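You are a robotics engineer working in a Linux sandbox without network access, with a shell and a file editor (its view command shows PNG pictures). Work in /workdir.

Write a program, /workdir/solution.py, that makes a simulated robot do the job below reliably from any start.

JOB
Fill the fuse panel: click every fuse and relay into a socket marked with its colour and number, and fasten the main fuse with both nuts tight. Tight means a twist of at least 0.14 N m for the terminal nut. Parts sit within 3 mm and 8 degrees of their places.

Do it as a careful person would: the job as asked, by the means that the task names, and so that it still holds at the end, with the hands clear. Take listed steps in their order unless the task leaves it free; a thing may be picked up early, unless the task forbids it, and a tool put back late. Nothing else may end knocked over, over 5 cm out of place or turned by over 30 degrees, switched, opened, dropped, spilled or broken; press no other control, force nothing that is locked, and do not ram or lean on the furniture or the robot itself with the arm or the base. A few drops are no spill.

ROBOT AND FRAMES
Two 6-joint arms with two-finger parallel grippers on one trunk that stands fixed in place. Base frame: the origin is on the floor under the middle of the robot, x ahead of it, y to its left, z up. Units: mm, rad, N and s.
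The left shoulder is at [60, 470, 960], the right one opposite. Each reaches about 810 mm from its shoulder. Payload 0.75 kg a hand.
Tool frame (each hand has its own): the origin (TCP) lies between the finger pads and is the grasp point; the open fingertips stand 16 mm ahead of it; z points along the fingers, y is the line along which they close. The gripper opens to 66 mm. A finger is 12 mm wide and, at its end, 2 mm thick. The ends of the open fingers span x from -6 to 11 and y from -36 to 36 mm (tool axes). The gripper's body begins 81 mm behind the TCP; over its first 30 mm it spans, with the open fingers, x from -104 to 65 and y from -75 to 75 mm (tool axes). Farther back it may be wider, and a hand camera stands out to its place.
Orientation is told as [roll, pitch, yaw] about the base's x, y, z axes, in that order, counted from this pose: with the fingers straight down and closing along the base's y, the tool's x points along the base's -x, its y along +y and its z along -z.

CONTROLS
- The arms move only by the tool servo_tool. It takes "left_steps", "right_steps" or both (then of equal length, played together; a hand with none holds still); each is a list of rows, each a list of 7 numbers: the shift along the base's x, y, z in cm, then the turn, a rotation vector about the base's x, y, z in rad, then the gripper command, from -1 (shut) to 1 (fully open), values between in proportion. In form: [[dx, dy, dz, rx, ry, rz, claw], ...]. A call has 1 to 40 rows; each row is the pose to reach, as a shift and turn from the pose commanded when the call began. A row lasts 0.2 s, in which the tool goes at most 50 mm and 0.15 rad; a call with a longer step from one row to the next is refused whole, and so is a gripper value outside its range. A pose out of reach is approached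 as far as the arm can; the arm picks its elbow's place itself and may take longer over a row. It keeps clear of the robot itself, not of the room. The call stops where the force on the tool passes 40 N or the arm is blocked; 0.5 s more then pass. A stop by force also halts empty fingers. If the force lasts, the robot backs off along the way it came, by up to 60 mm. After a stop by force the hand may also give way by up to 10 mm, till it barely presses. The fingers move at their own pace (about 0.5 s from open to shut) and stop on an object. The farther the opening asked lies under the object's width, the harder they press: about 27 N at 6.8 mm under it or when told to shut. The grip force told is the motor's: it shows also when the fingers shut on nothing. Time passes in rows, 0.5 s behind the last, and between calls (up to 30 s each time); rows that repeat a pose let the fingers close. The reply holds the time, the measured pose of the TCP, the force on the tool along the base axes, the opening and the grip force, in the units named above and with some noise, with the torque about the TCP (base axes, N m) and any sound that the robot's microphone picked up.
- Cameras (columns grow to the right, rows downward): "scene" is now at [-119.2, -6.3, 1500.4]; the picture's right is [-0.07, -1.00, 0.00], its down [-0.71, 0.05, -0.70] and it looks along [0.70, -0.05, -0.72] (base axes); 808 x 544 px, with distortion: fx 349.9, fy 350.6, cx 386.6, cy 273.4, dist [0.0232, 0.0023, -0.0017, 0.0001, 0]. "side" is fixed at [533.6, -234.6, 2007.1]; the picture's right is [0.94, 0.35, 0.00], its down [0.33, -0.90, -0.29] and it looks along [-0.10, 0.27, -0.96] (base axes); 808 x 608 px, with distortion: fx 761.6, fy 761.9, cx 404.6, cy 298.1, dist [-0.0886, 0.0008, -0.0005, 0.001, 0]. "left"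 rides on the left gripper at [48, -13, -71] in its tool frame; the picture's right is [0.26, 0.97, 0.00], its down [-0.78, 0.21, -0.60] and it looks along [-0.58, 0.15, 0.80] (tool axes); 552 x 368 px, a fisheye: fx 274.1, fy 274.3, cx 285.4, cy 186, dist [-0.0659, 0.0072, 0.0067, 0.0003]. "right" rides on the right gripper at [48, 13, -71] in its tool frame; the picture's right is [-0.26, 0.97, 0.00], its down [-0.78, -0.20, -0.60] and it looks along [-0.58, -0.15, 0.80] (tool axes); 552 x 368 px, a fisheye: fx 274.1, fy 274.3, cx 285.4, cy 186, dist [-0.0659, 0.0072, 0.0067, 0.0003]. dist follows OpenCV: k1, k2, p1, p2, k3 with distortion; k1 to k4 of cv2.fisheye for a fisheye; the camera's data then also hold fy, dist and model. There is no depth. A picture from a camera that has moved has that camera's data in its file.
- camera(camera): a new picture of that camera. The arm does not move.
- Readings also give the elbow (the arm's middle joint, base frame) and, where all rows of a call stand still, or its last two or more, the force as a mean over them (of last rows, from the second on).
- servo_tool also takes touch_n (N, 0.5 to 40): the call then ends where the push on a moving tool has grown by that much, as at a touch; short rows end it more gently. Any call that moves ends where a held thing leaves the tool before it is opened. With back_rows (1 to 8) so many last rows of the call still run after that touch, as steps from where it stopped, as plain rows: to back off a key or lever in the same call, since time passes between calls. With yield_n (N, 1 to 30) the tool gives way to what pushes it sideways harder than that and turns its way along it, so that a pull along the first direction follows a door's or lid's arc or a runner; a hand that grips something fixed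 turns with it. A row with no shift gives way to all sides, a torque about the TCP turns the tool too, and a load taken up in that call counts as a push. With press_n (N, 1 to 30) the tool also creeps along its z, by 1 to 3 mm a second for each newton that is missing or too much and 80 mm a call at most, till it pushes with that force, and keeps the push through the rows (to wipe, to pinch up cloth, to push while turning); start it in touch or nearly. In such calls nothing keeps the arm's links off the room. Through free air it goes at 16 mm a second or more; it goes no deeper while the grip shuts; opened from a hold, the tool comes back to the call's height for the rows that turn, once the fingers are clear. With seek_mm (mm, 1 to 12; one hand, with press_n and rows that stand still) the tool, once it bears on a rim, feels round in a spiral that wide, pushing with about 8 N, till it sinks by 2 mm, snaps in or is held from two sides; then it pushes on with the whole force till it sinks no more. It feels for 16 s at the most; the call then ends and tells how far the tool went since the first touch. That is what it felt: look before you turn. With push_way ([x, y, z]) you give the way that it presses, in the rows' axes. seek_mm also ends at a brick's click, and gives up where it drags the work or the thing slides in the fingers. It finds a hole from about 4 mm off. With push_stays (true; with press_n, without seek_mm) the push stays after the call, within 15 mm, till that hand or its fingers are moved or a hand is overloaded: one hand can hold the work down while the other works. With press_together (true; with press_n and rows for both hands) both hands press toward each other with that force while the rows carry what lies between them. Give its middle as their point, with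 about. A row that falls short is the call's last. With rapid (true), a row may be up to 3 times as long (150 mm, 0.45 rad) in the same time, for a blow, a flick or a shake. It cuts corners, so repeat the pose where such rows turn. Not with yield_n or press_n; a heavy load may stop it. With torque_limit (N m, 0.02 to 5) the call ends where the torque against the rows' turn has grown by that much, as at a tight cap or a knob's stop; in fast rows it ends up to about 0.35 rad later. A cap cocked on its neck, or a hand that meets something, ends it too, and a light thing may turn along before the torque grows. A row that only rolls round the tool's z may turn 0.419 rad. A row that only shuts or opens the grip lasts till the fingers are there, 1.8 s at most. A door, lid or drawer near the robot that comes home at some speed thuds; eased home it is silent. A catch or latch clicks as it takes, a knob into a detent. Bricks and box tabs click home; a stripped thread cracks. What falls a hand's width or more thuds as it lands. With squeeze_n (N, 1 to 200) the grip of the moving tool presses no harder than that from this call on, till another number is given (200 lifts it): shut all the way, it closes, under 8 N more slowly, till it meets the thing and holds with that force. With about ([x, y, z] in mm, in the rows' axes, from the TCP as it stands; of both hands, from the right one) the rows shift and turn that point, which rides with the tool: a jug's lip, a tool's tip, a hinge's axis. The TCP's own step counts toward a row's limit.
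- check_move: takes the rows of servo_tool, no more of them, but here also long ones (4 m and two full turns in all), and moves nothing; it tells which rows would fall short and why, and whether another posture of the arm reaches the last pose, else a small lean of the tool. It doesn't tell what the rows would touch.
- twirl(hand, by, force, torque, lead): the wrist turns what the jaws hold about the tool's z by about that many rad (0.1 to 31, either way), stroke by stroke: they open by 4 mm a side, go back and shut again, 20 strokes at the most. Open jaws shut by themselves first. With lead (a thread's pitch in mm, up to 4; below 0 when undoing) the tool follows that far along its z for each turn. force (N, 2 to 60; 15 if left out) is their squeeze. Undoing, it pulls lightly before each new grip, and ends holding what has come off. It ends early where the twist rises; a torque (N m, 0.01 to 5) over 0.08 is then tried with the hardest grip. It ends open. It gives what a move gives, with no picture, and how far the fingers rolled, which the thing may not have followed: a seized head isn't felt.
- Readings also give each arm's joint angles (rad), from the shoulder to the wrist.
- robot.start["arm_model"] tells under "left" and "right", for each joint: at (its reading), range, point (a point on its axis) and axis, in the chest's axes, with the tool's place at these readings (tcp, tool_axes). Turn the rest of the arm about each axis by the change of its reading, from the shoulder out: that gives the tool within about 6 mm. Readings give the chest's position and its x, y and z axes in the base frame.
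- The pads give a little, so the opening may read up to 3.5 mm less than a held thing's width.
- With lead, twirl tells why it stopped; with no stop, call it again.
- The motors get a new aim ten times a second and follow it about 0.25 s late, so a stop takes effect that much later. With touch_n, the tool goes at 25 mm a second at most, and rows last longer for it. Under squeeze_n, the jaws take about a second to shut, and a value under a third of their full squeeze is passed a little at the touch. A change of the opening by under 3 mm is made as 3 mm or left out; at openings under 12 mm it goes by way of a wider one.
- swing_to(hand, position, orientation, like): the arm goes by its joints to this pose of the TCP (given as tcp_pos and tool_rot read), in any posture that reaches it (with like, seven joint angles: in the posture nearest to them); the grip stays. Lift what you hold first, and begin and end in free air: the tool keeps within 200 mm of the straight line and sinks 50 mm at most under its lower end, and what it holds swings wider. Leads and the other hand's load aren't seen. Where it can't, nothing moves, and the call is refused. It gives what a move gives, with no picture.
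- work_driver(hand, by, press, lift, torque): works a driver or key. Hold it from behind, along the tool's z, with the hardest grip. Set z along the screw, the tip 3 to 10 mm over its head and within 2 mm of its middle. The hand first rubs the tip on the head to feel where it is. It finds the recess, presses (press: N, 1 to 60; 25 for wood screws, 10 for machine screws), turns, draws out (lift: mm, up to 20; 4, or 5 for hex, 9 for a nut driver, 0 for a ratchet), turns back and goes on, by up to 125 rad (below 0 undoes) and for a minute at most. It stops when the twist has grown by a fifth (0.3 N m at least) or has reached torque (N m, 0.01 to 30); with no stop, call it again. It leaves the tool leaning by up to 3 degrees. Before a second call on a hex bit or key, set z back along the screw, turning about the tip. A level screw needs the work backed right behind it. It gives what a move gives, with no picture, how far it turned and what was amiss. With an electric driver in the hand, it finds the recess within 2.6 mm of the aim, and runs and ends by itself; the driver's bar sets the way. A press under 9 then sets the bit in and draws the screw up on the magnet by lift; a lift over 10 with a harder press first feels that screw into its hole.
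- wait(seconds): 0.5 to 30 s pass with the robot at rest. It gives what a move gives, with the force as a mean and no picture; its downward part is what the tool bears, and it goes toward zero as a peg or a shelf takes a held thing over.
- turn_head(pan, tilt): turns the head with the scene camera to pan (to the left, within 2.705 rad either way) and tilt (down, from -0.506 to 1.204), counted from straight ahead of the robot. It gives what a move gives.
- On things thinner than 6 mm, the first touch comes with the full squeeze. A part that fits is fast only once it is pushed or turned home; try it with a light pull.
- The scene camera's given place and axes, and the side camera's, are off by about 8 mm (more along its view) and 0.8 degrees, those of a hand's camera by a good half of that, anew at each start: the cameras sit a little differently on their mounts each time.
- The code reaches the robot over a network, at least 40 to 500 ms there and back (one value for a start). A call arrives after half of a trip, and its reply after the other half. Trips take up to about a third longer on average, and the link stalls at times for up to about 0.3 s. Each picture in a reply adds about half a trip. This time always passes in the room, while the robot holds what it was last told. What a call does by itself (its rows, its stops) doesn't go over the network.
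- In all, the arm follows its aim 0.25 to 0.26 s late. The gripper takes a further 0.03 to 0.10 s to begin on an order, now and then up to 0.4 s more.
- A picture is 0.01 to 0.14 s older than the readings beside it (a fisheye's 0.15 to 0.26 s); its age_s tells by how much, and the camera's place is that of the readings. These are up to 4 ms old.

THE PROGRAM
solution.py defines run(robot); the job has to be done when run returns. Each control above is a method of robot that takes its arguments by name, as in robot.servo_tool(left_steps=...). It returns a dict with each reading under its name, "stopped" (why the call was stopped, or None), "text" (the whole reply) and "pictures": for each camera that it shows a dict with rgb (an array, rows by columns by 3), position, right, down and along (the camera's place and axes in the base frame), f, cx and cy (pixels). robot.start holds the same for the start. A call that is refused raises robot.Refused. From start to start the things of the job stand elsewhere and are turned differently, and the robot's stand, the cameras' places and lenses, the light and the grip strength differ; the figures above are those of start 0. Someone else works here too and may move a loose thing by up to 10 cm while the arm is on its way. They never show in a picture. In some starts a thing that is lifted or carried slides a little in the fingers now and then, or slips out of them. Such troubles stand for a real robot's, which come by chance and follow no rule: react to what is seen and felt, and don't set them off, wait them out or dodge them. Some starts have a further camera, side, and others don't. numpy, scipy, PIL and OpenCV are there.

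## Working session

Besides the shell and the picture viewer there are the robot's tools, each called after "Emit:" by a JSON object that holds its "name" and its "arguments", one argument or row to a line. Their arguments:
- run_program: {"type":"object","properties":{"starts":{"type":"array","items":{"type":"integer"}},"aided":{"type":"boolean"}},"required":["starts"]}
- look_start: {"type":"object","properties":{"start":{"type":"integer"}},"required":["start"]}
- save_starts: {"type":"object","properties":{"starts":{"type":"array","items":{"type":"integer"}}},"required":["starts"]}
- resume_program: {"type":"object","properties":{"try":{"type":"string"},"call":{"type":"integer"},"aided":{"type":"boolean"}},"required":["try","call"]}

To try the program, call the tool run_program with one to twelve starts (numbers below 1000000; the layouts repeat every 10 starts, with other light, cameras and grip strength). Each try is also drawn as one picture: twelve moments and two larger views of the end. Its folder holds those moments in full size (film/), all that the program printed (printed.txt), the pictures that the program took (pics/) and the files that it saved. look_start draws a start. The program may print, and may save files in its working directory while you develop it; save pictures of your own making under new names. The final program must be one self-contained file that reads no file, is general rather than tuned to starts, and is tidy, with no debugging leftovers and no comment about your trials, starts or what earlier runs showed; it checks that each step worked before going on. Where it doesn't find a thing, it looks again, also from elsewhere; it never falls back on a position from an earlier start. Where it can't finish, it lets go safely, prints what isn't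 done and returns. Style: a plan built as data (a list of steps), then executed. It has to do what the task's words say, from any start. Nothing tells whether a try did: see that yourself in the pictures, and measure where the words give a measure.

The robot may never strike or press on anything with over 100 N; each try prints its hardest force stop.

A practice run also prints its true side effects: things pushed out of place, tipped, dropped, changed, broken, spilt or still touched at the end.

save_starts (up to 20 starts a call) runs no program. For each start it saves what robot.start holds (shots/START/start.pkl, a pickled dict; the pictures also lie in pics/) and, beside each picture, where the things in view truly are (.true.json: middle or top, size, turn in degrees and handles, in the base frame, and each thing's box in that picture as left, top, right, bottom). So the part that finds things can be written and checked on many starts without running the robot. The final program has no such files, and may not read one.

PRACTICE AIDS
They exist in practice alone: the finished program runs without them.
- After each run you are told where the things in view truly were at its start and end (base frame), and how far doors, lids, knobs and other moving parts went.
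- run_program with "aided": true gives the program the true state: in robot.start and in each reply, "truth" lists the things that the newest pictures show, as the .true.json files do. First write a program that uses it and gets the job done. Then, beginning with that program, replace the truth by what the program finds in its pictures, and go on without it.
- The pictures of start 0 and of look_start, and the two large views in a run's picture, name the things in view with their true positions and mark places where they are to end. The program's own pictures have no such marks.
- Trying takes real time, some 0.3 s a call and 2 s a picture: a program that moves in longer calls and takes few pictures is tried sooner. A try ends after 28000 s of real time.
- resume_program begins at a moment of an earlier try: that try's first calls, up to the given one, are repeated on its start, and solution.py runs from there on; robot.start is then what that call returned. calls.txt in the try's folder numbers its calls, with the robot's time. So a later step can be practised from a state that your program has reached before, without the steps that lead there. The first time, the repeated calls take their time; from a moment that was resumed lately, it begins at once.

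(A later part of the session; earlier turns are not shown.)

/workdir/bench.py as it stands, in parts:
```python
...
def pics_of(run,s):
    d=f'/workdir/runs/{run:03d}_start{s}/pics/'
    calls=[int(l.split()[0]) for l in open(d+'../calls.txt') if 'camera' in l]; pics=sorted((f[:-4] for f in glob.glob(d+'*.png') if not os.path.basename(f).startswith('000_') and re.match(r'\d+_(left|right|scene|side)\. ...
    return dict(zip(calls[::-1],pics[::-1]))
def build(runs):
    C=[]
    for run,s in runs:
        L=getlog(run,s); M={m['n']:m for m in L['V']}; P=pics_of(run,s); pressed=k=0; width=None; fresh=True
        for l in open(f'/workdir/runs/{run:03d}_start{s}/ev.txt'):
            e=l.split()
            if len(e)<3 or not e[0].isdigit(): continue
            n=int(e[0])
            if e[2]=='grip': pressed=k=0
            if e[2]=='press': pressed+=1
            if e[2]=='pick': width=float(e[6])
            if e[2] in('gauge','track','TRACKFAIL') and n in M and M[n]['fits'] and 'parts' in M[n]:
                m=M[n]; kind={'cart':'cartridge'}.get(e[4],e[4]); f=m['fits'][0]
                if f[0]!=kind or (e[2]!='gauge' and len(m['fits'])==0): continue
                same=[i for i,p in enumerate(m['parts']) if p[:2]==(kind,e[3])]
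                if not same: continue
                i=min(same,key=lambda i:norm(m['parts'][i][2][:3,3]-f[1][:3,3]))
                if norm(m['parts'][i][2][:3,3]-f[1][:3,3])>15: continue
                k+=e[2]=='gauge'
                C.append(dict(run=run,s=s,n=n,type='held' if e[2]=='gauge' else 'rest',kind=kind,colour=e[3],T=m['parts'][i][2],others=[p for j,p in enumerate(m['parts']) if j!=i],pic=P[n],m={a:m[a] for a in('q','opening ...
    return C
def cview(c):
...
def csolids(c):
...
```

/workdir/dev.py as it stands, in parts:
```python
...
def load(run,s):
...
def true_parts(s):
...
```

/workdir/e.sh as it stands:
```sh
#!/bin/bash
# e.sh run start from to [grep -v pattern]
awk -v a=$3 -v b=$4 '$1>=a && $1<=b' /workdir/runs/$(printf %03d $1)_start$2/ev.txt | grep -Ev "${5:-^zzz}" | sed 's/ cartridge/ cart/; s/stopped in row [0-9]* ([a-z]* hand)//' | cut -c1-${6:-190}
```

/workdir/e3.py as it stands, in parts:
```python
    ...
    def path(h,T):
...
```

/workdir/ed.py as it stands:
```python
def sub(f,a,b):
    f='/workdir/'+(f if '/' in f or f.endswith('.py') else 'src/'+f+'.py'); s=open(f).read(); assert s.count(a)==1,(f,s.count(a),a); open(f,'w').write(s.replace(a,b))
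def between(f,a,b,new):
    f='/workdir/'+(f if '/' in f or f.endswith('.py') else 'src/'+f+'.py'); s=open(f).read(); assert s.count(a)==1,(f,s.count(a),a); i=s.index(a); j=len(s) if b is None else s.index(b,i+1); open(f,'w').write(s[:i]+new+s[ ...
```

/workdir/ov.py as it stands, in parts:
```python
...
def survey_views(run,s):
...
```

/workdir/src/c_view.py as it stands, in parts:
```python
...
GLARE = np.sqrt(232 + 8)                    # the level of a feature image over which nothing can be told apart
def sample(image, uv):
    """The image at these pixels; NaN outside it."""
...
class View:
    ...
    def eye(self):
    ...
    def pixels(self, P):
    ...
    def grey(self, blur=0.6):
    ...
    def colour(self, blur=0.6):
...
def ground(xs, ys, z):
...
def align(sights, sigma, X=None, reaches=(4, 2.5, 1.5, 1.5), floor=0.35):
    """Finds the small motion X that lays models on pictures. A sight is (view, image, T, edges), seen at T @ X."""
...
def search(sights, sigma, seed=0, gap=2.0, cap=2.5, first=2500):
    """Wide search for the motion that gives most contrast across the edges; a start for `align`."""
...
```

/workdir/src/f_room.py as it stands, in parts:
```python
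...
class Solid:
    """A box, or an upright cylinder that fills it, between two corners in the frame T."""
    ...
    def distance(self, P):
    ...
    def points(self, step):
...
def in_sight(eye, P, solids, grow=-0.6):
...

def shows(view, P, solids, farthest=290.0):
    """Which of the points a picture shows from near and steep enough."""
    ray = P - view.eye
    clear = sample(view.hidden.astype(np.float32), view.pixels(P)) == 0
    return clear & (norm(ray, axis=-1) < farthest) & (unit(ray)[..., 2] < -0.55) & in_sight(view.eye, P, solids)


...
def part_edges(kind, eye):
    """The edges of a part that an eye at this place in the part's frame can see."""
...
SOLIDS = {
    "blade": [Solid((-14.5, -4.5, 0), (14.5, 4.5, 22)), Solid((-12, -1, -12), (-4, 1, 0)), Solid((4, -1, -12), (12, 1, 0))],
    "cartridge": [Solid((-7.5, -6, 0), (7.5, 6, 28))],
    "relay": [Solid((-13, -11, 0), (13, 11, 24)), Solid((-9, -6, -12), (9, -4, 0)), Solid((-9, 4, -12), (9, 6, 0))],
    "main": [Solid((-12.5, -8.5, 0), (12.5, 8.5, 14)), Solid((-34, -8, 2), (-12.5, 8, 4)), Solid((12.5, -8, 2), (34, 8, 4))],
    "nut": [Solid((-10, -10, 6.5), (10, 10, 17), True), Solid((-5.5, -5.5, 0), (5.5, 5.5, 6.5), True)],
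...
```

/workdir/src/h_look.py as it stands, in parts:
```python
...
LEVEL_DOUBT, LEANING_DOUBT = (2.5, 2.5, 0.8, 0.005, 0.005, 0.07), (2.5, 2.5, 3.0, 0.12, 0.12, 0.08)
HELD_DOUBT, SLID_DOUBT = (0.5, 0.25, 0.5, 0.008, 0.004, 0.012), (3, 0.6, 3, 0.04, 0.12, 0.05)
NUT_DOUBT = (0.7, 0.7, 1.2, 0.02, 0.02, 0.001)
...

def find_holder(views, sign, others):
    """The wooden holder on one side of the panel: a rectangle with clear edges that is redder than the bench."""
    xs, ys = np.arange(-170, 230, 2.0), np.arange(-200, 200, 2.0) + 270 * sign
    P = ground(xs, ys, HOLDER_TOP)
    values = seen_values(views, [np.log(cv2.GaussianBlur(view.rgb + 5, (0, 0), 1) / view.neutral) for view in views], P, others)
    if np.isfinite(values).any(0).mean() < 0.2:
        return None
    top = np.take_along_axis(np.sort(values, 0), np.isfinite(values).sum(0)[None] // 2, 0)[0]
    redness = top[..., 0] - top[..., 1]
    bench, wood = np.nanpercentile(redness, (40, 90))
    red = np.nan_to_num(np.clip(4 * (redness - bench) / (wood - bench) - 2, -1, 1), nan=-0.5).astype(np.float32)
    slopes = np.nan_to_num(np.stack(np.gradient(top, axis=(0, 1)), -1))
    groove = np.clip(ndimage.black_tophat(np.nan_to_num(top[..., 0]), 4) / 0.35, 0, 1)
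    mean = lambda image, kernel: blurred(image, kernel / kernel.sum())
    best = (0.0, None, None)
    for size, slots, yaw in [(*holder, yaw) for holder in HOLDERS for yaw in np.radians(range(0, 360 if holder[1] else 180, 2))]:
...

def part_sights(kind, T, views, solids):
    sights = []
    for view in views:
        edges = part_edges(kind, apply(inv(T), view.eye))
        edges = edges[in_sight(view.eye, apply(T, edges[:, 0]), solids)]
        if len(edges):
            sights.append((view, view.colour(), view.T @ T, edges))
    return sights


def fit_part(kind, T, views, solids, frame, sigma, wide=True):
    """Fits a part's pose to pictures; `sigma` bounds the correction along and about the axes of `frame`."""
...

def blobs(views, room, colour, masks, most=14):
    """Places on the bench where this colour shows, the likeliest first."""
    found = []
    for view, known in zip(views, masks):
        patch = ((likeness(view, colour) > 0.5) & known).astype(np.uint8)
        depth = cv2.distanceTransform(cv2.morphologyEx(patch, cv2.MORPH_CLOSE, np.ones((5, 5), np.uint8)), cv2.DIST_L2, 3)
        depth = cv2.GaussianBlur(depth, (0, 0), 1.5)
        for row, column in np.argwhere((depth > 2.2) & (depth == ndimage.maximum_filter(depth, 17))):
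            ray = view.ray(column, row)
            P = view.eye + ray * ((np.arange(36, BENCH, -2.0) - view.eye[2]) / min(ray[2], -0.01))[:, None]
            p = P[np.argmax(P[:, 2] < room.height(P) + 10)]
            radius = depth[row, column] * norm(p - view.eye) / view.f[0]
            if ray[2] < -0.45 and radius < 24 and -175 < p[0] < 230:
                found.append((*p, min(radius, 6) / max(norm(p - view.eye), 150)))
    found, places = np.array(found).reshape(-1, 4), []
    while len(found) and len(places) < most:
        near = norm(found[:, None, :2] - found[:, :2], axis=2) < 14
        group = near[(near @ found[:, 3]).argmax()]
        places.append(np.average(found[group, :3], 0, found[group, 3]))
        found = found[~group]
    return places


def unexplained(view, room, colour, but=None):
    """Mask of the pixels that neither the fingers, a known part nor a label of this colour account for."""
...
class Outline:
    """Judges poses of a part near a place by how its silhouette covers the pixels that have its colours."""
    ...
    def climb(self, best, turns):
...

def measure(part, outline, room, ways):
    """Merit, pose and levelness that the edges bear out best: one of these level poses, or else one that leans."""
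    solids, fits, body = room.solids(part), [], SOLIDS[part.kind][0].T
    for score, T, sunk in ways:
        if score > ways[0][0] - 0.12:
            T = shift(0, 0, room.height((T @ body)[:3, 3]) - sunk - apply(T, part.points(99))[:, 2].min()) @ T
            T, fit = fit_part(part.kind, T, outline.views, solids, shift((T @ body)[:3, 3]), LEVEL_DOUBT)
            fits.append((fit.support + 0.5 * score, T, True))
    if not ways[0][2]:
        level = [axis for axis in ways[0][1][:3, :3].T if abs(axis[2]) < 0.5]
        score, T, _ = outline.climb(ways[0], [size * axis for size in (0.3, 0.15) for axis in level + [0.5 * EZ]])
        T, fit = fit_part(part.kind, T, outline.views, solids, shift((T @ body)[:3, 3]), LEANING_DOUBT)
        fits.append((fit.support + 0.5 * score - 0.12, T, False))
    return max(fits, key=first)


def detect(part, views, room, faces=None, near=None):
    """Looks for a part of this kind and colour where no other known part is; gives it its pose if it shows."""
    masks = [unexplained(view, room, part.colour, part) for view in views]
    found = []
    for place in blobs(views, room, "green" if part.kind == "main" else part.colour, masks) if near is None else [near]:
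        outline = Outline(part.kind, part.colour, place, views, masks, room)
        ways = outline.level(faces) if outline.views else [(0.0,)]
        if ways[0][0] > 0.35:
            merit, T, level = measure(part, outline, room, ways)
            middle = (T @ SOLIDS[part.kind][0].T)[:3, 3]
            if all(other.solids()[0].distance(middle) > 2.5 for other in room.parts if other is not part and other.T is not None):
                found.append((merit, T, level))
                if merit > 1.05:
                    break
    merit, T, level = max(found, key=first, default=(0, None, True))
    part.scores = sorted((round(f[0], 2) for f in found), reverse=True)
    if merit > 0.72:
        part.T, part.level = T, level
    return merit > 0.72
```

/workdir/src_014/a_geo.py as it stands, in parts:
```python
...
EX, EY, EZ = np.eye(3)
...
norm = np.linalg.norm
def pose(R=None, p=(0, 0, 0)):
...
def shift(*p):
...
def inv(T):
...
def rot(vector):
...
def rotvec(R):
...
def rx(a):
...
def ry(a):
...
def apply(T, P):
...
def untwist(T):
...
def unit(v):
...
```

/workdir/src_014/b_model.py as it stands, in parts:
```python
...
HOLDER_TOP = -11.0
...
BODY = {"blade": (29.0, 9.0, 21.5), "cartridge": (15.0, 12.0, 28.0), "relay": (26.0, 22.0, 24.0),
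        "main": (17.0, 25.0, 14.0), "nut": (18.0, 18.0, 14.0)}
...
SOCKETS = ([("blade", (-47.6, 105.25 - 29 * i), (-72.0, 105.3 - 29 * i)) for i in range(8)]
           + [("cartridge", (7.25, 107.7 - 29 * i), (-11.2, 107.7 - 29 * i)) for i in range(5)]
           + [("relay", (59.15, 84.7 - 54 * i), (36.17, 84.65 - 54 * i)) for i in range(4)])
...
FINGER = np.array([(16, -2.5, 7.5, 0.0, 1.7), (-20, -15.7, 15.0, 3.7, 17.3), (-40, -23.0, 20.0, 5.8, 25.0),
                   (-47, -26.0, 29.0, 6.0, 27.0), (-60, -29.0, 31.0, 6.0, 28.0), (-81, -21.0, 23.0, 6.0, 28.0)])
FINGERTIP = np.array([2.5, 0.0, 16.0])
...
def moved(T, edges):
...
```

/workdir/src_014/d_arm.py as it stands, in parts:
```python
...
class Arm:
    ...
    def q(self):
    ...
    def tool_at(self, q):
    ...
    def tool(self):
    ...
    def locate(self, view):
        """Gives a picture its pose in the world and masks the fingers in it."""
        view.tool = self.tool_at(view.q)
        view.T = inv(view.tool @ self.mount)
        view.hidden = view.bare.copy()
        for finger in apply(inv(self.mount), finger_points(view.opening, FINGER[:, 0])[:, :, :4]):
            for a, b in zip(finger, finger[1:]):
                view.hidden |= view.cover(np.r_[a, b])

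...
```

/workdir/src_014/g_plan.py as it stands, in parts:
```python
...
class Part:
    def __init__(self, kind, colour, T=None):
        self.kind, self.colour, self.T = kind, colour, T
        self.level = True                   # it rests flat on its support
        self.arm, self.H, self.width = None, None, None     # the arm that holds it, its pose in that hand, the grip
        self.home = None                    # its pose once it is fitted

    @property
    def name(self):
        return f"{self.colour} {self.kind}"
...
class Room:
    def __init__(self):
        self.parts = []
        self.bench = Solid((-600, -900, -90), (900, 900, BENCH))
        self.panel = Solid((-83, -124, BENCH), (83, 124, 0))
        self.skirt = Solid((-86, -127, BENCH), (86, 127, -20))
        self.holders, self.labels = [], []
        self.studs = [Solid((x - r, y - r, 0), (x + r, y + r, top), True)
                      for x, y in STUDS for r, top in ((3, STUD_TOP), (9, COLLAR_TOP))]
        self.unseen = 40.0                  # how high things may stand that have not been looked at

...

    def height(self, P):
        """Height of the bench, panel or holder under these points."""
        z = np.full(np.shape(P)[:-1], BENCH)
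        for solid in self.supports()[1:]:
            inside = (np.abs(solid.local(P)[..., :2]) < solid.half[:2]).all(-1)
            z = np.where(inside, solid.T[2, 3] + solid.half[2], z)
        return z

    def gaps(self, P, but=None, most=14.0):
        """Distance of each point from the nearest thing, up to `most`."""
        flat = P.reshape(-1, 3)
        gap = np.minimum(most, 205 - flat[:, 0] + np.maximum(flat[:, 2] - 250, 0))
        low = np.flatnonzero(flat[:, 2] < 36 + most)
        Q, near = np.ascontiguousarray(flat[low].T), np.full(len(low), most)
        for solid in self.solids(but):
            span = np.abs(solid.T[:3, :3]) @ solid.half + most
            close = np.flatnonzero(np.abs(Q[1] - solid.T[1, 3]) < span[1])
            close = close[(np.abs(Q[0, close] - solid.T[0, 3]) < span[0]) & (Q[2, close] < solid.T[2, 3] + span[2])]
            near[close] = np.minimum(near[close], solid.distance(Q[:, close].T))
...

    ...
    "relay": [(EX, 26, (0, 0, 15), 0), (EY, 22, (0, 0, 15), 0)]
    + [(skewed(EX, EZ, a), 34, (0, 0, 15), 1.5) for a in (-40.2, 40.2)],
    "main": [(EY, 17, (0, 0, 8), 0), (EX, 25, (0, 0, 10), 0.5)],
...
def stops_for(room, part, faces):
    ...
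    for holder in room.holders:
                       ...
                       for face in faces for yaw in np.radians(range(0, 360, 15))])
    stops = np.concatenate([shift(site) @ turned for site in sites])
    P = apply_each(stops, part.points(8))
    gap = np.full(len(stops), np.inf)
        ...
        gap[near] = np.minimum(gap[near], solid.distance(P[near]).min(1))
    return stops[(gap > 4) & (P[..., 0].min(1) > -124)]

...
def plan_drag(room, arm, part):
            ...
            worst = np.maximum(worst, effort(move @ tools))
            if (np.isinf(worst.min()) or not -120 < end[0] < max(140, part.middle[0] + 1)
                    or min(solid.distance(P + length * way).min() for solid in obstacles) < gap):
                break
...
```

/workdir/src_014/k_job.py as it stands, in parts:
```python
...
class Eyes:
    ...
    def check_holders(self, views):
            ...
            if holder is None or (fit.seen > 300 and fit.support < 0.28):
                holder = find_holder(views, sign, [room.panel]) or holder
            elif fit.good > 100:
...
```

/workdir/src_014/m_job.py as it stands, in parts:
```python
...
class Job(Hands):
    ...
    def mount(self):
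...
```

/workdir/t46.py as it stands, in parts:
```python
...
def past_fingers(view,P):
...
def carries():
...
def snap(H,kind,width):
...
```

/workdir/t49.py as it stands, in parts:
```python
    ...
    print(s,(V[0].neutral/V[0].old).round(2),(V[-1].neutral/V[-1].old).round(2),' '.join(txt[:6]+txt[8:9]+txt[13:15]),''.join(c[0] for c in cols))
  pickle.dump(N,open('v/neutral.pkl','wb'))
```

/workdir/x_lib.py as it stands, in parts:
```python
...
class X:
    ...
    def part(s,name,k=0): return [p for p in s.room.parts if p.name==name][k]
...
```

```bash
cd /workdir; cat > /tmp/p2.py <<'EOF'
import sys; sys.path.insert(0,'/workdir')
from ed import *
# --- view keeps the mount
sub('d_arm','''        view.tool = self.tool_at(view.q)
''','''        view.tool, view.mount = self.tool_at(view.q), self.mount
''')
# --- fingers
sub('f_room','''def shows(view,''','''def past_fingers(view, P):
    """Which of the points close to a hand its camera sees past the fingers."""
    Q = apply(view.mount @ view.T, P)[:, None]
    x, y, z = np.moveaxis(Q + (view.mount[:3, 3] - Q) * np.linspace(0.005, 0.7, 40)[:, None], -1, 0)
    x0, x1, y0, y1 = (np.interp(-z, -FINGER[:, 0], FINGER[:, k]) for k in range(1, 5))
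    y = np.abs(y) - view.opening / 2
    return ~((z < 17) & (x > x0 - 1) & (x < x1 + 1) & (y > y0 - 0.8) & (y < y1 + 1)).any(1)


def shows(view,''')
between('h_look','def part_sights(','def blobs(','''def fit_part(kind, T, views, solids, frame, sigma):
    """Fits a part's pose to pictures; `sigma` bounds the correction along and about the axes of `frame`."""
    images, F = [view.colour() for view in views], inv(frame) @ T

    def sights(X):
        now, found = frame @ X @ F, []
        for view, image in zip(views, images):
            edges = part_edges(kind, apply(inv(now), view.eye))
            P = apply(now, edges[:, 0])
            edges = edges[in_sight(view.eye, P, solids) & past_fingers(view, P)]
            found += [(view, image, view.T @ frame, moved(F, edges))] if len(edges) else []
        return found

    expected = sights(np.eye(4))
    rough = [align(expected, sigma, X, (3, 2, 1.5), 0.2) for X in (None, search(expected, sigma, cap=1.5, first=1200))]
    fit = max((align(sights(fit.X), sigma, fit.X, (1.5, 1.5), 0.2) for fit in rough), key=lambda fit: fit.good)
    return frame @ fit.X @ F, fit


def fit_held(part, view, solids, trust):
    """The pose of a part in the fingers. A picture tells little of its distance: that share of a change is taken."""
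    ray, T = FINGERTIP - view.mount[:3, 3], view.tool @ part.H
    frame = view.tool @ pose(ry(np.arctan2(ray[0], ray[2])), FINGERTIP)
    found, fit = fit_part(part.kind, T, [view], solids, frame, HELD_DOUBT)
    if fit.support < 0.6:
        turns = [a * EY for a in np.linspace(-0.9, 0.9, 7)] + [a * frame[:3, :3].T @ T[:3, 2] for a in (-0.8, 0.8)]
        slid = max((fit_part(part.kind, frame @ pose(rot(turn)) @ inv(frame) @ T, [view], solids, frame, SLID_DOUBT)
                    for turn in turns), key=lambda found: found[1].good)
        if slid[1].support > fit.support + 0.2 and slid[1].good > fit.good:
            return slid
    across, _, along = fit.X[:3, 3]
    return shift(frame[:3, 2] * along * (min(0.8, trust + 0.15 * abs(across)) - 1)) @ found, fit


def overturned(part, T):
    body = SOLIDS[part.kind][0].T
    return T @ body @ pose(rx(np.pi)) @ inv(body)


def upside_down(part, T, views, solids):
    """Whether a cartridge shows its number on the end that was taken for its foot, or none on the other."""
    votes = 0
    for view, (end, sign) in itertools.product(views, ((T, 1), (overturned(part, T), -1))):
        P = apply(end, ground(*[np.linspace(-4, 4, 12)] * 2, BODY[part.kind][2]).reshape(-1, 3))
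        values = sample(view.grey(), view.pixels(P[in_sight(view.eye, P, solids) & past_fingers(view, P)]))
        if unit(view.eye - P[0]) @ end[:3, 2] > 0.45 and (values < GLARE).sum() > 100:
            spread = np.subtract(*np.nanpercentile(values, (90, 10)))
            votes += sign * (int(spread > 1.0) - int(spread < 0.45))
    return votes < 0


''')
sub('h_look','HELD_DOUBT, SLID_DOUBT = (0.5, 0.25, 0.5, 0.008, 0.004, 0.012), (3, 0.6, 3, 0.04, 0.12, 0.05)',
 'HELD_DOUBT, SLID_DOUBT = (2, 0.2, 3, 0.006, 0.008, 0.008), (3, 0.4, 3, 0.02, 0.12, 0.03)')
EOF
python /tmp/p2.py
cat > t51.py <<'EOF'
from bench import *
from t46 import carries,snap
import warnings; warnings.simplefilter('ignore')
R=[]; t=time.time()
for car in carries():
    c=car[0]
    if c['kind'] not in sys.argv[1].split(','): continue
    p=Part(c['kind'],c['colour']); p.H=snap(inv(c['m']['tool'])@c['T'],c['kind'],c['width']); out=[]
    for c in car[:5]:
        v=cview(c); v.hidden=v.bare; sol=csolids(c); T,f=fit_held(p,v,sol,.15); X=untwist(f.X); d=rotvec(inv(v.tool@p.H)@T)
        sp=''
        if p.kind=='cartridge':
            for end in (T,overturned(p,T)):
                P = apply(end, ground(*[np.linspace(-4, 4, 12)] * 2, 28).reshape(-1, 3)); values = sample(v.grey(), v.pixels(P[in_sight(v.eye, P, sol) & past_fingers(v, P)]))
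                if unit(v.eye - P[0]) @ end[:3, 2] > 0.45 and (values < GLARE).sum() > 100: sp+=' %s%.1f'%('t' if end is T else 'b',np.subtract(*np.nanpercentile(values, (90, 10))))
            if upside_down(p,T,[v],sol): sp+='UP'
        out.append(f"{'p' if c['pressed'] else ''}{f.good}/{f.seen} {X[0]:.1f},{X[2]:.1f}"+(f' ROT{np.degrees(norm(d)):.0f}' if norm(d)>.04 else '')+sp)
        if f.support>.4: p.H=inv(v.tool)@T
    print(c['s'],car[0]['n'],c['colour'][:3],c['m']['h'][0],' | '.join(out))
print(time.time()-t)
EOF
python t51.py cartridge,nut
```

```text
20 972 red r 35/45 1.8,-0.2 t3.6 | 40/47 -0.1,-1.0 t4.8
20 1012 red l 25/34 -1.4,0.9 t3.9 | 32/35 -0.1,-1.4 t4.2 | p25/32 -0.5,-0.8 t4.7 | p26/33 0.1,-0.8 t5.2 | p26/32 -0.8,-1.1 ROT70
20 1055 red l 23/48 -1.7,-1.7 | 23/49 0.1,-1.8
20 1069 red l 28/38 -1.3,0.3 | 38/40 -0.3,-1.6 | p11/16 -2.5,1.7 | p32/43 0.7,-5.8 | p33/41 -0.1,-3.2
20 1144 red l 17/31 -1.9,6.1 t1.5 | 16/38 0.7,-2.0 t2.5 | p18/38 -0.5,0.3 t2.3 | p16/38 0.1,-0.3 t2.3 | p22/38 -0.6,-6.8 t3.0
20 1190 pin r 36/40 0.9,0.7 t5.2 | 34/40 -0.0,0.4 t6.2 | 35/41 -0.0,0.1 t6.4 | 35/41 -0.0,0.0 t6.4 | 37/47 -0.0,0.4 t6.6
20 1333 gre r 30/36 -1.4,0.6 t5.9 | 30/37 -0.2,-0.4 t5.8 | 31/37 -0.0,-0.5 t5.7 | 30/37 0.1,-0.9 t6.2 | 29/37 0.0,-0.8 t5.7
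24 478 red l 42/49 0.4,-6.4 | 43/50 -0.0,-6.3
24 870 gre l 30/34 0.7,0.3 | 25/34 0.4,1.0
24 887 yel r 31/33 -2.0,0.7 t6.8 | 24/31 -0.1,1.7 t4.7
24 910 yel l 38/42 0.2,0.1 t4.4 | 36/42 0.9,2.0 t5.2
26 485 red r 29/35 -0.3,0.9 t5.4 | 35/35 -0.0,0.8 t3.3
26 502 red l 34/43 1.5,1.0 t4.8 | 34/43 0.1,0.3 t4.8
26 521 pin l 40/45 0.8,-0.1 t5.4 | 38/45 -0.0,0.4 t5.7 | p41/45 -0.0,-0.5 t5.8 | p39/45 0.3,0.4 t5.8 | p34/49 -0.0,-0.8 t5.5
26 573 gre l 31/32 0.2,-1.7 | 27/30 0.1,-0.6
26 616 yel r 23/30 0.2,2.3 t5.1 | 28/30 -0.2,3.4 t2.9
26 633 yel l 35/39 1.3,0.5 t4.4 | 34/45 0.1,1.5 t4.7
26 680 pin r 28/31 -0.7,1.7 t4.7 | 28/30 -0.2,0.3 t3.1
26 697 pin l 32/42 0.7,-1.1 t4.6 | 33/42 0.1,-0.1 t5.2 | p38/41 -0.1,2.2 t4.8 | p38/41 -0.0,1.9 t5.0 | p34/35 -0.0,0.9 t4.9
26 820 pin l 36/41 0.8,0.5 t4.4 | 39/41 -0.0,1.1 t4.8
26 864 bra r 35/39 -2.6,-1.6 | 34/39 -0.0,0.0 | p31/39 0.0,0.0 | p28/34 0.2,1.0 | p28/40 -0.0,0.5
26 1073 bra r 30/37 -1.4,1.6 | 29/37 0.0,0.3 | p30/35 0.5,-0.4 | p29/37 -0.0,-0.9 | p32/37 0.0,-0.4
28 914 red r 45/47 0.1,-0.4 t5.3 | 40/46 -0.0,-0.6 t3.6
28 930 red l 37/42 -0.8,2.6 t5.7 | 37/42 -0.0,2.7
28 950 pin l 30/34 -0.4,0.2 t5.6 | 33/36 -0.2,-1.0 t5.4
28 968 gre l 31/34 -0.4,1.9 | 28/37 0.1,-2.3
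28 987 yel r 27/34 0.2,0.9 t6.2 | 33/34 -0.3,-0.6 t3.2 | 33/35 0.0,-0.4 t3.4 | 33/35 0.0,-0.5 t3.3 | 33/35 -0.0,-0.3 t3.3
29 658 red r 37/43 -0.7,-1.4 t4.4 | 39/41 0.0,-0.5 t2.6
29 674 red l 36/42 4.0,-2.7 | 39/42 0.1,0.3 t3.6
29 695 pin l 38/42 1.3,-0.1 t5.1 | 38/41 0.0,0.6 t5.3 | p37/42 -0.1,-1.3 t4.9 | p39/42 0.0,-1.1 t5.1 | p39/42 -0.0,-0.9 t5.3
29 916 gre l 30/32 1.0,-3.4 | 29/30 0.2,-2.1
29 935 yel r 29/37 -0.4,0.0 t5.1 | 35/38 -0.2,1.1 t3.0
29 951 yel l 34/41 2.6,-0.0 t4.6 | 33/41 0.1,1.5 t4.9
29 970 pin l 32/43 -0.3,1.1 t5.4 | 36/43 0.1,1.9 t5.6
29 1031 pin r 26/34 -1.1,-0.6 t4.8 | 25/35 -0.2,0.3 t2.7
29 1047 pin l 32/42 2.1,1.1 t5.1 | 36/42 0.1,1.8 t5.8
29 1086 bra r 41/48 -2.6,-5.7 | 38/47 0.0,-1.4 | p42/47 0.5,-2.4
29 1257 bra r 35/38 -2.7,-3.7 | 30/36 0.0,-0.3 | p29/36 0.2,-0.0 | p26/36 0.0,0.3 | p28/37 -0.4,-0.5
11.5188467502594
```

```bash
cd /workdir; ./e.sh 14 29 687 760 '^zzz' 175; ./e.sh 14 29 960 1058 '^zzz|detect' 175; ./e.sh 14 26 513 570 '^zzz' 175
```

```text
687 1738 STEP click a cart into socket 12
687 1738 pick pink cart left 15 14,-185,-10 lean39h az94 sl21 -> 7,21,-11 lean39h az90 last
689 1741 track pink cart 35/38 -1.2,-0.4,0.6 0.0,-0.0,0.8 
691 1742 track pink cart 39/48 0.1,1.5,-0.2 -0.0,0.0,-1.1 
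693 1745 grip op 14.1 F 28.7 13.3,-184.6,-1.9
695 1747 gauge pink cart 25/29 33/36 n2 1.5,0.1,3.5 0.5,12.6,0.3 op 14.0 
698 1752 gauge pink cart 23/25 27/28 n2 -0.0,-0.0,0.0 0.1,0.0,0.1 op 14.0 panel 175/177 -0.1,0.2,0.8
701 1772 press pink cart lean28h az91 -0.5,0.0,11.1 0.1,0.0,0.3 => 2.2,-4.2,8.1 -1.9,-1.3,-0.3  F 6,-3,10 
701 1772 LIFTOFF pink cart
703 1773 gauge pink cart 33/48 27/28 n2 -0.2,3.4,0.6 -4.7,0.2,-1.0 op 13.9 panel 173/178 0.1,-0.2,-0.6
706 1776 gauge pink cart 13/17 13/17 n2 -0.0,0.0,0.0 0.0,-0.0,-0.1 op 13.9 panel 176/181 0.2,-0.0,0.7
709 1796 press pink cart lean28h az101 -1.1,0.4,11.5 -0.1,0.1,-0.2 => 3.5,-3.2,7.9 -1.2,-1.5,-0.3  F 6,-3,8 
711 1815 press pink cart lean30h az104 3.5,-3.2,7.9 -1.2,-1.5,-0.3 => 8.0,-6.6,8.2 -3.0,-3.7,-0.7  F 11,-6,8 
711 1815 LIFTOFF pink cart
713 1816 gauge pink cart 13/17 13/17 n2 -0.1,0.0,0.1 0.1,-0.0,-0.1 op 13.9 panel 160/162 0.2,-0.0,-0.3
716 1819 gauge pink cart 13/17 13/17 n2 -0.0,0.0,0.0 0.0,-0.0,-0.1 op 13.9 panel 173/175 0.2,0.1,0.9
719 1838 press pink cart lean27h az100 0.9,0.3,10.7 0.2,-0.3,-0.2 => 7.2,-4.4,8.1 -0.6,-1.3,-0.9  F -10,8,10 
719 1838 LIFTOFF pink cart
721 1840 gauge pink cart 13/17 13/17 n2 -0.0,0.0,0.1 0.2,-0.0,-0.1 op 13.9 panel 159/163 -0.1,-0.2,-0.7
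724 1842 gauge pink cart 13/17 13/17 n2 0.0,0.0,-0.0 0.0,0.0,-0.0 op 13.9 panel 173/178 0.2,0.3,1.5
727 1862 press pink cart lean28h az103 -0.8,0.1,11.0 -0.1,0.1,0.0 => 5.3,-5.4,8.2 -1.5,-1.7,1.6  F 10,-5,5 
727 1862 LIFTOFF pink cart
729 1864 gauge pink cart 13/17 13/17 n2 0.0,0.0,-0.1 0.1,0.0,0.2 op 13.9 panel 164/170 -0.1,-0.3,-1.4
732 1866 gauge pink cart 13/17 13/17 n2 -0.0,-0.0,0.0 0.0,0.0,0.0 op 13.9 panel 171/174 0.1,-0.2,0.7
735 1887 press pink cart lean28h az102 1.6,-0.9,11.7 -0.0,-0.3,0.2 => 5.9,-4.4,7.6 -1.6,-2.1,0.5  F 11,-4,7 
737 1906 press pink cart lean31h az105 5.9,-4.4,7.6 -1.6,-2.1,0.5 => 8.3,-9.2,7.4 -3.2,-4.4,0.5  F 11,-3,6 
739 1924 press pink cart lean33h az109 8.3,-9.2,7.4 -3.2,-4.4,0.5 => 10.1,-12.2,7.9 -4.9,-7.0,0.9  F 1,-2,9 
739 1924 LIFTOFF pink cart
741 1926 gauge pink cart 13/17 13/17 n2 0.3,-0.0,-1.1 0.1,0.0,-0.2 op 13.9 panel 166/169 0.3,0.1,-0.3
744 1929 gauge pink cart 14/17 14/17 n2 0.0,-0.0,-0.0 0.0,-0.0,-0.1 op 13.9 panel 172/176 0.2,-0.2,0.5
747 1949 press pink cart lean28h az99 0.5,-0.1,12.3 -0.0,-0.3,-0.0 => 4.8,-4.1,7.9 -1.1,-0.8,-0.6  F -12,7,10 
749 1968 press pink cart lean30h az102 4.8,-4.1,7.9 -1.1,-0.8,-0.6 => 5.2,-5.2,7.8 -2.5,-3.0,-0.8  F -4,1,9 
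751 1986 press pink cart lean31h az104 5.2,-5.2,7.8 -2.5,-3.0,-0.8 => 8.9,-9.2,7.9 -3.8,-4.7,-1.2  F 8,-4,7 
751 1986 LIFTOFF pink cart
753 1988 gauge pink cart 13/17 13/17 n2 0.2,-0.0,-0.5 0.0,0.0,-0.1 op 13.9 panel 164/167 0.1,-0.1,-0.4
756 1990 gauge pink cart 15/17 15/17 n2 -0.0,-0.0,-0.0 -0.0,0.0,0.1 op 13.9 panel 172/175 -0.1,0.3,1.3
759 2010 press pink cart lean28h az99 0.4,0.7,11.2 0.1,0.1,-0.1 => 5.4,-2.1,9.1 -1.0,-1.2,-0.5  F -8,5,9 
759 2010 LIFTOFF pink cart
960 2610 STEP click a cart into socket 9
960 2610 pick pink cart left 15 -44,190,3 lean12h az-120 sl95 -> 7,108,-11 lean12h az90 last
962 2617 track pink cart 65/75 -10.7,-3.5,1.1 0.4,0.4,-0.7 panel 61/61 0.1,1.0,-0.3
962 2617 pick pink cart left 15 -54,187,4 lean12h az56 sl110 -> 7,108,-11 lean12h az90 last
964 2624 track pink cart 69/75 1.1,-0.5,0.4 0.1,-0.1,2.1 panel 35/40 -0.2,-0.5,0.2
966 2625 track pink cart 68/75 -0.4,-0.1,0.1 0.2,-0.0,0.4 
968 2628 grip op 13.9 F 29.1 -52.7,187.9,10.2
970 2630 gauge pink cart 38/44 42/44 n2 -0.1,-0.2,-0.6 -0.8,0.4,-1.3 op 13.9 
973 2633 gauge pink cart 41/46 39/46 n2 0.3,-0.2,0.2 -0.1,-0.2,0.4 op 13.9 panel 128/132 0.1,-0.1,0.4
975 2640 HEARD snap
976 2641 press pink cart lean12h az97 1.8,-0.2,12.8 0.2,-0.3,0.2 => 2.1,-1.7,1.2 -0.1,-0.7,-0.1 CLICK F -4,1,2 sank
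976 2641 release pink cart 9.3,106.0,-9.8 -0.1,-0.7,-0.1 F 4.8,-1.2,0.4
978 2644 STEP click a relay into socket 14
978 2644 pick black relay left 22 -42,241,13 lean12h az-0 sl108 -> 59,85,-3 lean12h az-180 last
980 2647 track black relay 65/76 -0.7,-5.3,-0.1 -0.1,0.1,3.1 
982 2649 track black relay 70/76 0.2,-0.2,0.2 -0.2,0.1,0.4 
984 2652 grip op 20.9 F 29.0 -42.9,234.2,14.0
986 2654 gauge black relay 51/54 52/54 n2 -0.4,-0.1,-0.4 -0.1,0.1,0.5 op 20.9 panel 34/34 -0.4,0.3,0.0
989 2661 gauge black relay 46/54 42/54 n2 0.2,-0.1,-0.2 -0.0,0.0,-0.6 op 20.9 panel 65/65 0.7,0.5,0.2
992 2682 press black relay lean14h az176 1.8,-2.4,14.5 -0.4,-0.3,-0.0 => 6.7,-5.2,9.1 -1.2,-1.9,-0.7  F 6,-2,11 
992 2682 LIFTOFF black relay
994 2683 gauge black relay 43/54 47/54 n2 -0.0,0.2,-0.4 -2.1,-1.0,-1.2 op 20.9 panel 63/63 -0.2,0.1,-0.5
997 2686 gauge black relay 44/54 46/54 n2 0.0,-0.1,0.0 0.4,0.1,0.2 op 20.9 panel 59/59 0.6,0.5,-0.0
1000 2706 press black relay lean15h az-178 2.0,-2.3,15.7 -0.3,-0.5,-0.0 => 4.3,-5.8,9.2 -1.5,-2.5,-0.4  F 10,-5,9 
1000 2706 LIFTOFF black relay
1002 2708 gauge black relay 39/54 39/55 n2 -0.1,0.4,-0.3 1.0,-1.4,-0.2 op 20.9 panel 58/59 0.0,0.5,0.3
1005 2710 gauge black relay 38/54 39/54 n2 0.0,-0.2,0.1 -0.0,-0.1,-0.1 op 20.9 panel 62/62 0.7,0.5,0.1
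1007 2728 HEARD snap
1008 2729 press black relay lean17h az-179 1.0,-0.3,12.8 0.0,0.1,0.3 => 4.0,-0.7,-0.8 -0.7,-2.5,-0.4 CLICK F 2,-0,5 sank
1008 2729 release black relay 63.2,84.0,-3.8 -0.7,-2.5,-0.4 F -2.1,0.7,1.0
1010 2732 STEP click a cart into socket 12
1010 2732 pick pink cart right 12 22,-282,-13 lean27h az-171 sl50 -> -16,-105,0 lean27h az-105 
1013 2744 track pink cart 27/36 -0.8,5.9,0.6 0.0,0.0,-5.2 panel 57/57 0.3,0.1,0.4
1015 2746 track pink cart 29/36 -0.5,-0.3,0.8 -0.0,0.1,2.3 panel 40/40 0.1,0.0,0.5
1017 2749 TROUBLE the fingers do not get down to the pink cart
1017 2749 BACKOFF op 30.0
1019 2752 pick pink cart right 12 21,-277,-12 lean27h az-174 sl57 -> -16,-105,0 lean27h az-105 
1021 2753 track pink cart 31/38 -0.3,1.1,0.3 0.2,0.0,-1.5 panel 53/53 -0.0,-0.0,-0.7
1023 2755 TRACKFAIL pink cart 24/38 0.1,-1.0,-0.2 0.0,0.1,-0.8 panel 47/47 0.0,0.0,0.6
1023 2755 pick pink cart right 12 21,-277,-11 lean27h az-177 sl61 -> -16,-105,0 lean27h az-105 
1025 2757 track pink cart 33/38 0.6,-0.1,0.2 0.1,0.0,1.6 panel 45/45 0.0,-0.0,-0.5
1027 2759 track pink cart 27/38 -0.1,0.1,0.0 0.2,0.0,0.6 panel 49/49 0.0,0.0,0.2
1029 2762 grip op 11.1 F 28.7 20.7,-277.1,-5.0
1031 2764 gauge pink cart 14/14 14/14 n2 -0.3,-0.4,-0.4 -0.3,0.1,-0.1 op 10.9 panel 62/62 0.3,0.0,0.1
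1031 2764 put pink cart -16,-105,0 lean27h az-105
1035 2776 gauge pink cart 12/13 19/28 n2 3.8,0.2,1.8 -0.9,-6.2,1.2 op 10.9 panel 123/123 -0.1,0.7,-0.4
1036 2778 release pink cart -16.8,-103.8,1.0 0.2,0.0,-104.5 F 9.0,10.6,-1.1
1038 2781 pick pink cart left 15 -17,-104,14 lean18h az165 sl49 -> 7,21,-11 lean18h az90 last
1041 2792 track pink cart 65/75 0.1,-0.0,0.3 -0.5,-0.3,1.7 panel 121/124 0.2,0.4,0.3
1043 2793 track pink cart 62/75 0.3,0.6,0.8 0.6,0.4,-1.8 panel 90/93 0.1,-0.1,-0.3
1045 2796 grip op 13.9 F 29.0 -16.6,-103.6,22.4
1047 2798 gauge pink cart 36/48 34/48 n2 2.6,0.0,0.7 0.7,-0.3,2.1 op 13.9 panel 109/112 0.3,-0.1,-0.5
1051 2810 gauge pink cart 37/48 37/47 n2 0.0,0.0,-0.3 0.1,0.1,0.3 op 13.9 panel 133/133 0.3,-0.3,0.5
1054 2830 press pink cart lean19h az88 0.5,0.6,13.0 0.2,-0.1,-0.2 => 2.9,-3.6,5.3 -1.2,-0.7,-0.4  F 2,-4,9 
1055 2842 HEARD snap
1056 2843 press pink cart lean22h az93 2.9,-3.6,5.3 -1.2,-0.7,-0.4 => 2.1,-2.4,0.6 -4.1,-2.9,-2.1 CLICK F -5,2,1 sank
1056 2843 release pink cart 9.4,18.3,-10.4 -4.1,-2.9,-2.1 F -1.0,-0.2,0.5
1058 2846 STEP put the main fuse on its studs
1058 2846 pick black main left 17 35,214,-4 lean18h az4 sl54 -> 5,-73,3 lean18h az90 last
513 1330 STEP click a cart into socket 12
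513 1330 pick pink cart left 15 29,-183,-10 lean39h az98 sl13 -> 7,21,-11 lean39h az90 last
515 1333 track pink cart 34/38 -0.2,0.1,0.9 0.0,0.0,0.2 
517 1335 track pink cart 38/48 0.0,-0.2,0.5 -0.0,-0.1,0.9 
519 1339 grip op 13.8 F 32.8 29.7,-183.1,-5.2
521 1341 gauge pink cart 26/28 34/36 n2 1.5,0.3,4.1 -0.8,13.0,-0.3 op 13.8 
524 1346 gauge pink cart 26/28 26/28 n2 -0.1,-0.1,0.1 0.0,0.0,0.2 op 13.8 panel 162/164 -0.0,-0.2,0.1
527 1367 press pink cart lean28h az93 -1.5,-0.7,11.4 -0.2,0.2,0.2 => 0.9,-3.8,7.9 -1.6,-0.6,0.3  F 2,-2,10 
529 1386 press pink cart lean30h az95 0.9,-3.8,7.9 -1.6,-0.6,0.3 => 0.5,-7.4,4.2 -3.8,-2.0,-0.1  F 4,-2,10 
531 1406 press pink cart lean32h az97 0.5,-7.4,4.2 -3.8,-2.0,-0.1 => 0.5,-6.3,2.5 -5.8,-3.6,-0.4  F 2,-9,8 
531 1406 LIFTOFF pink cart
533 1407 gauge pink cart 26/28 26/28 n2 0.2,0.1,-0.4 -0.2,-0.0,-0.3 op 13.8 panel 173/182 -0.1,0.1,0.0
536 1411 gauge pink cart 26/28 27/28 n2 -0.0,-0.0,0.0 0.2,0.0,0.1 op 13.8 panel 168/169 0.0,-0.1,-0.0
539 1432 press pink cart lean27h az92 -0.2,0.8,10.2 0.1,0.0,-0.3 => 0.9,-3.4,7.8 -1.3,-0.8,-1.0  F 1,-3,9 
541 1449 press pink cart lean29h az93 0.9,-3.4,7.8 -1.3,-0.8,-1.0 => 0.7,-7.4,4.9 -3.2,-1.3,-1.1  F -4,1,2 sank
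543 1468 press pink cart lean34h az90 0.7,-7.4,4.9 -3.2,-1.3,-1.1 => 0.1,-5.0,1.3 -7.9,-2.0,-4.6  F -7,-4,8 
543 1468 LIFTOFF pink cart
545 1470 gauge pink cart 26/28 27/29 n2 0.8,-0.1,-1.6 -0.0,0.0,-1.3 op 13.9 panel 171/171 -0.1,0.0,0.0
548 1473 gauge pink cart 26/28 26/28 n2 0.0,0.0,-0.1 0.1,0.0,-0.0 op 13.9 panel 171/171 -0.3,-0.2,-0.0
551 1494 press pink cart lean28h az91 -1.5,-1.3,11.1 -0.1,0.1,-0.4 => 0.1,-5.0,4.7 -1.5,-0.6,-1.0  F -4,-1,8 
553 1514 press pink cart lean31h az96 0.1,-5.0,4.7 -1.5,-0.6,-1.0 => 0.1,-4.9,2.9 -4.5,-3.1,-1.2  F 8,-9,8 
555 1533 press pink cart lean34h az99 0.1,-4.9,2.9 -4.5,-3.1,-1.2 => 0.8,-3.9,2.5 -7.2,-5.3,-0.9  F -2,1,1 sank
555 1533 LIFTOFF pink cart
557 1535 gauge pink cart 25/28 26/28 n2 0.6,-0.1,-1.5 0.1,0.1,-0.2 op 13.9 panel 175/182 0.4,-0.1,0.2
560 1538 gauge pink cart 27/28 27/28 n2 0.1,0.1,-0.2 0.1,0.0,0.2 op 13.9 panel 164/165 0.0,0.0,0.2
562 1546 HEARD snap
563 1547 press pink cart lean28h az89 -0.7,-0.7,12.4 0.1,0.0,-0.3 => 0.7,-2.6,-0.3 -1.5,0.4,-1.1 CLICK F -2,1,1 sank
563 1547 release pink cart 8.0,18.1,-11.3 0.7,2.4,178.9 F -0.3,-0.7,0.8
565 1551 STEP click a cart into socket 11
565 1551 pick green cart left 15 -18,-240,-12 lean45l az99 sl18 -> 7,50,-11 lean45l az90 last
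567 1557 track green cart 34/42 1.1,-0.8,0.7 0.1,0.0,-4.9 
569 1559 track green cart 44/45 -0.7,0.7,1.0 0.1,-0.2,2.1 
```

```bash
cd /workdir; cat > /tmp/p3.py <<'EOF'
import sys; sys.path.insert(0,'/workdir')
from ed import *
# --- work area
sub('g_plan','''        self.holders, self.labels = [], []
''','''        self.area = Solid((-140, -333, -90), (200, 480, 400))       # the free part of the bench
        self.holders, self.labels = [], []
        self.blocked = []                   # places where a part could not be put down
''')
sub('g_plan','''        gap = np.minimum(most, 205 - flat[:, 0] + np.maximum(flat[:, 2] - 250, 0))
''','''        ahead = self.area.half[0] + 5 - (flat - self.area.T[:3, 3]) @ self.area.T[:3, 0]
        gap = np.minimum(most, ahead + np.maximum(flat[:, 2] - 250, 0))
''')
sub('g_plan','''    stops = np.concatenate([shift(site) @ turned for site in sites])
''','''    sites = [site for site in sites if all(norm((site - place)[:2]) > 35 for place in room.blocked[-3:])]
    stops = np.concatenate([shift(site) @ turned for site in sites])
''')
sub('g_plan','''    return stops[(gap > 4) & (P[..., 0].min(1) > -124)]''','''    return stops[(gap > 4) & (room.area.distance(P).max(1) < -15)]''')
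sub('g_plan','''not -120 < end[0] < max(140, part.middle[0] + 1)
''','''room.area.distance(end) > max(-30, room.area.distance(part.middle))
''')
sub('g_plan','(0, 0, 15), 1.5) for a in (-40.2, 40.2)]','(0, 0, 15), 6) for a in (-40.2, 40.2)]')
sub('g_plan','''        self.home = None                    # its pose once it is fitted
''','''        self.home = None                    # its pose once it is fitted
        self.tries = 0                      # how often it has been offered to its place in the present grip
        self.phantoms = []                  # places where it was thought to be, and a close look did not find it
''')
sub('h_look','if ray[2] < -0.45 and radius < 24 and -175 < p[0] < 230:','if ray[2] < -0.45 and radius < 24 and room.area.distance(p) < 10:')
sub('h_look','def find_holder(views, sign, others):','def find_holder(views, sign, room):')
sub('h_look','''    P = ground(xs, ys, HOLDER_TOP)
    values''','''    P, others = ground(xs, ys, HOLDER_TOP), [room.panel]
    values''')
sub('h_look','''    if np.isfinite(values).any(0).mean() < 0.2:
        return None
''','''    values[:, room.area.distance(P) > 25] = np.nan
    if np.isfinite(values).any(0).mean() < 0.15:
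        return None
''')
between('h_look','def measure(part',None,'''def measure(part, outline, room, ways):
    """Merit, pose and levelness that the edges bear out best: one of these level poses, or else one that leans."""
    solids, fits, body = room.solids(part), [], SOLIDS[part.kind][0].T
    for score, T, sunk in ways:
        if score > ways[0][0] - 0.12:
            T = shift(0, 0, room.height((T @ body)[:3, 3]) - sunk - apply(T, part.points(99))[:, 2].min()) @ T
            T, fit = fit_part(part.kind, T, outline.views, solids, shift((T @ body)[:3, 3]), LEVEL_DOUBT)
            fits.append((fit.support + 0.5 * score, T, True))
    if not ways[0][2]:
        level = [axis for axis in ways[0][1][:3, :3].T if abs(axis[2]) < 0.5]
        score, T, _ = outline.climb(ways[0], [size * axis for size in (0.3, 0.15) for axis in level + [0.5 * EZ]])
        T, fit = fit_part(part.kind, T, outline.views, solids, shift((T @ body)[:3, 3]), LEANING_DOUBT)
        fits.append((fit.support + 0.5 * score - 0.12, T, False))
    merit, T, level = max(fits, key=first)
    if part.kind == "cartridge" and upside_down(part, T, outline.views, solids):
        T = overturned(part, T)
    return merit, T, level


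def detect(part, views, room, least, faces=None, near=None):
    """Looks for a part where no other known part is; gives it its pose if it shows with at least this merit."""
    masks = [unexplained(view, room, part.colour, part) for view in views]
    found = (0.0, None, True)
    for place in blobs(views, room, "green" if part.kind == "main" else part.colour, masks) if near is None else [near]:
        outline = Outline(part.kind, part.colour, place, views, masks, room)
        ways = outline.level(faces) if outline.views else [(0.0,)]
        if ways[0][0] > 0.35:
            merit, T, level = measure(part, outline, room, ways)
            middle = (T @ SOLIDS[part.kind][0].T)[:3, 3]
            if room.vacant(middle, part):
                merit -= 0.1 * sum(norm(middle - phantom) < 15 for phantom in part.phantoms)
                found = max(found, (merit, T, level), key=first)
        if found[0] > 1.1:
            break
    if found[0] > least:
        _, part.T, part.level = found
    return found[0] > least
''')
sub('g_plan','''    def height(self, P):''','''    def vacant(self, p, but):
        return all(part.solids()[0].distance(p) > 2.5 for part in self.parts if part is not but and part.T is not None)

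    def height(self, P):''')
sub('k_job','find_holder(views, sign, [room.panel])','find_holder(views, sign, room)')
EOF
python /tmp/p3.py
cat > t52.py <<'EOF'
from ov import *
import warnings,resource; warnings.simplefilter('ignore')
import dev
N=pickle.load(open('v/neutral.pkl','rb'))
G=dev.detect.__globals__; _m=G['measure']; LOG=[]
def m2(part,o,room,ways):
    r=_m(part,o,room,ways); LOG.append((part.name,r[0],(r[1]@SOLIDS[part.kind][0].T)[:3,3],r[2])); return r
G['measure']=m2
for run,s in [tuple(map(int,a.split(':'))) for a in sys.argv[1:]]:
    t=time.time(); V=survey_views(run,s)
    for v in V: v.neutral=N[s][v.h]
    room=Room(); room.labels=[{'g':'green','y':'yellow','b':'blue','o':'orange','r':'red','p':'pink','k':'black','w':'white'}[c] for c in 'gyboyrgopygprkwbk']
    room.parts=[Part(k,c) for (k,_,_),c in zip(SOCKETS,room.labels)]+[Part('main','black'),Part('nut','brass'),Part('nut','brass')]
    room.holders=[h for h in (find_holder(V,sg,room) for sg in(1,-1)) if h]
    TP,_=true_parts(s); out=[]; ph=[]
    for least,faces in((1.0,1),(.72,None)):
      for p in sorted(room.parts,key=lambda p:list(SOLIDS).index(p.kind)):
        if p.T is None:
            LOG.clear(); ok=detect(p,V,room,least,faces)
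            for n,m,mid,lv in LOG:
                d=min(norm((q.middle-mid)[:2]) for q in TP if q.name==p.name)
                if d>22: ph.append((round(m,2),n[:3]+n.split()[1][0],*mid[:2].round().astype(int).tolist()))
            if ok: out.append(f"{p.colour[:3]}{p.kind[0]}{'*' if faces is None else ''}{max(l[1] for l in LOG):.2f}{'' if p.level else 'L'}"+(lambda d:f'!{d:.0f}' if d>9 else '')(min(norm((q.middle-p.middle)[:2]) for q in TP if q.name==p.name)))
    print(s,len(V),f'{time.time()-t:.0f}s',resource.getrusage(0).ru_maxrss//1024,'MB',[h.T[:2,3].round().tolist() for h in room.holders],' '.join(out),'MISSING',[p.name for p in room.parts if p.T is None],'phantoms',sorted(ph)[::-1][:4],flush=True)
EOF
(python t52.py 14:20 14:24 14:25 14:26 13:1 > v/a.txt 2>&1 & python t52.py 14:27 14:28 14:29 13:2 13:4 > v/b.txt 2>&1; wait); cat v/a.txt v/b.txt
```

```text
Still running in the background as job /tmp/bash_jobs.1000/d1b03e74789b (pid 19477).
```

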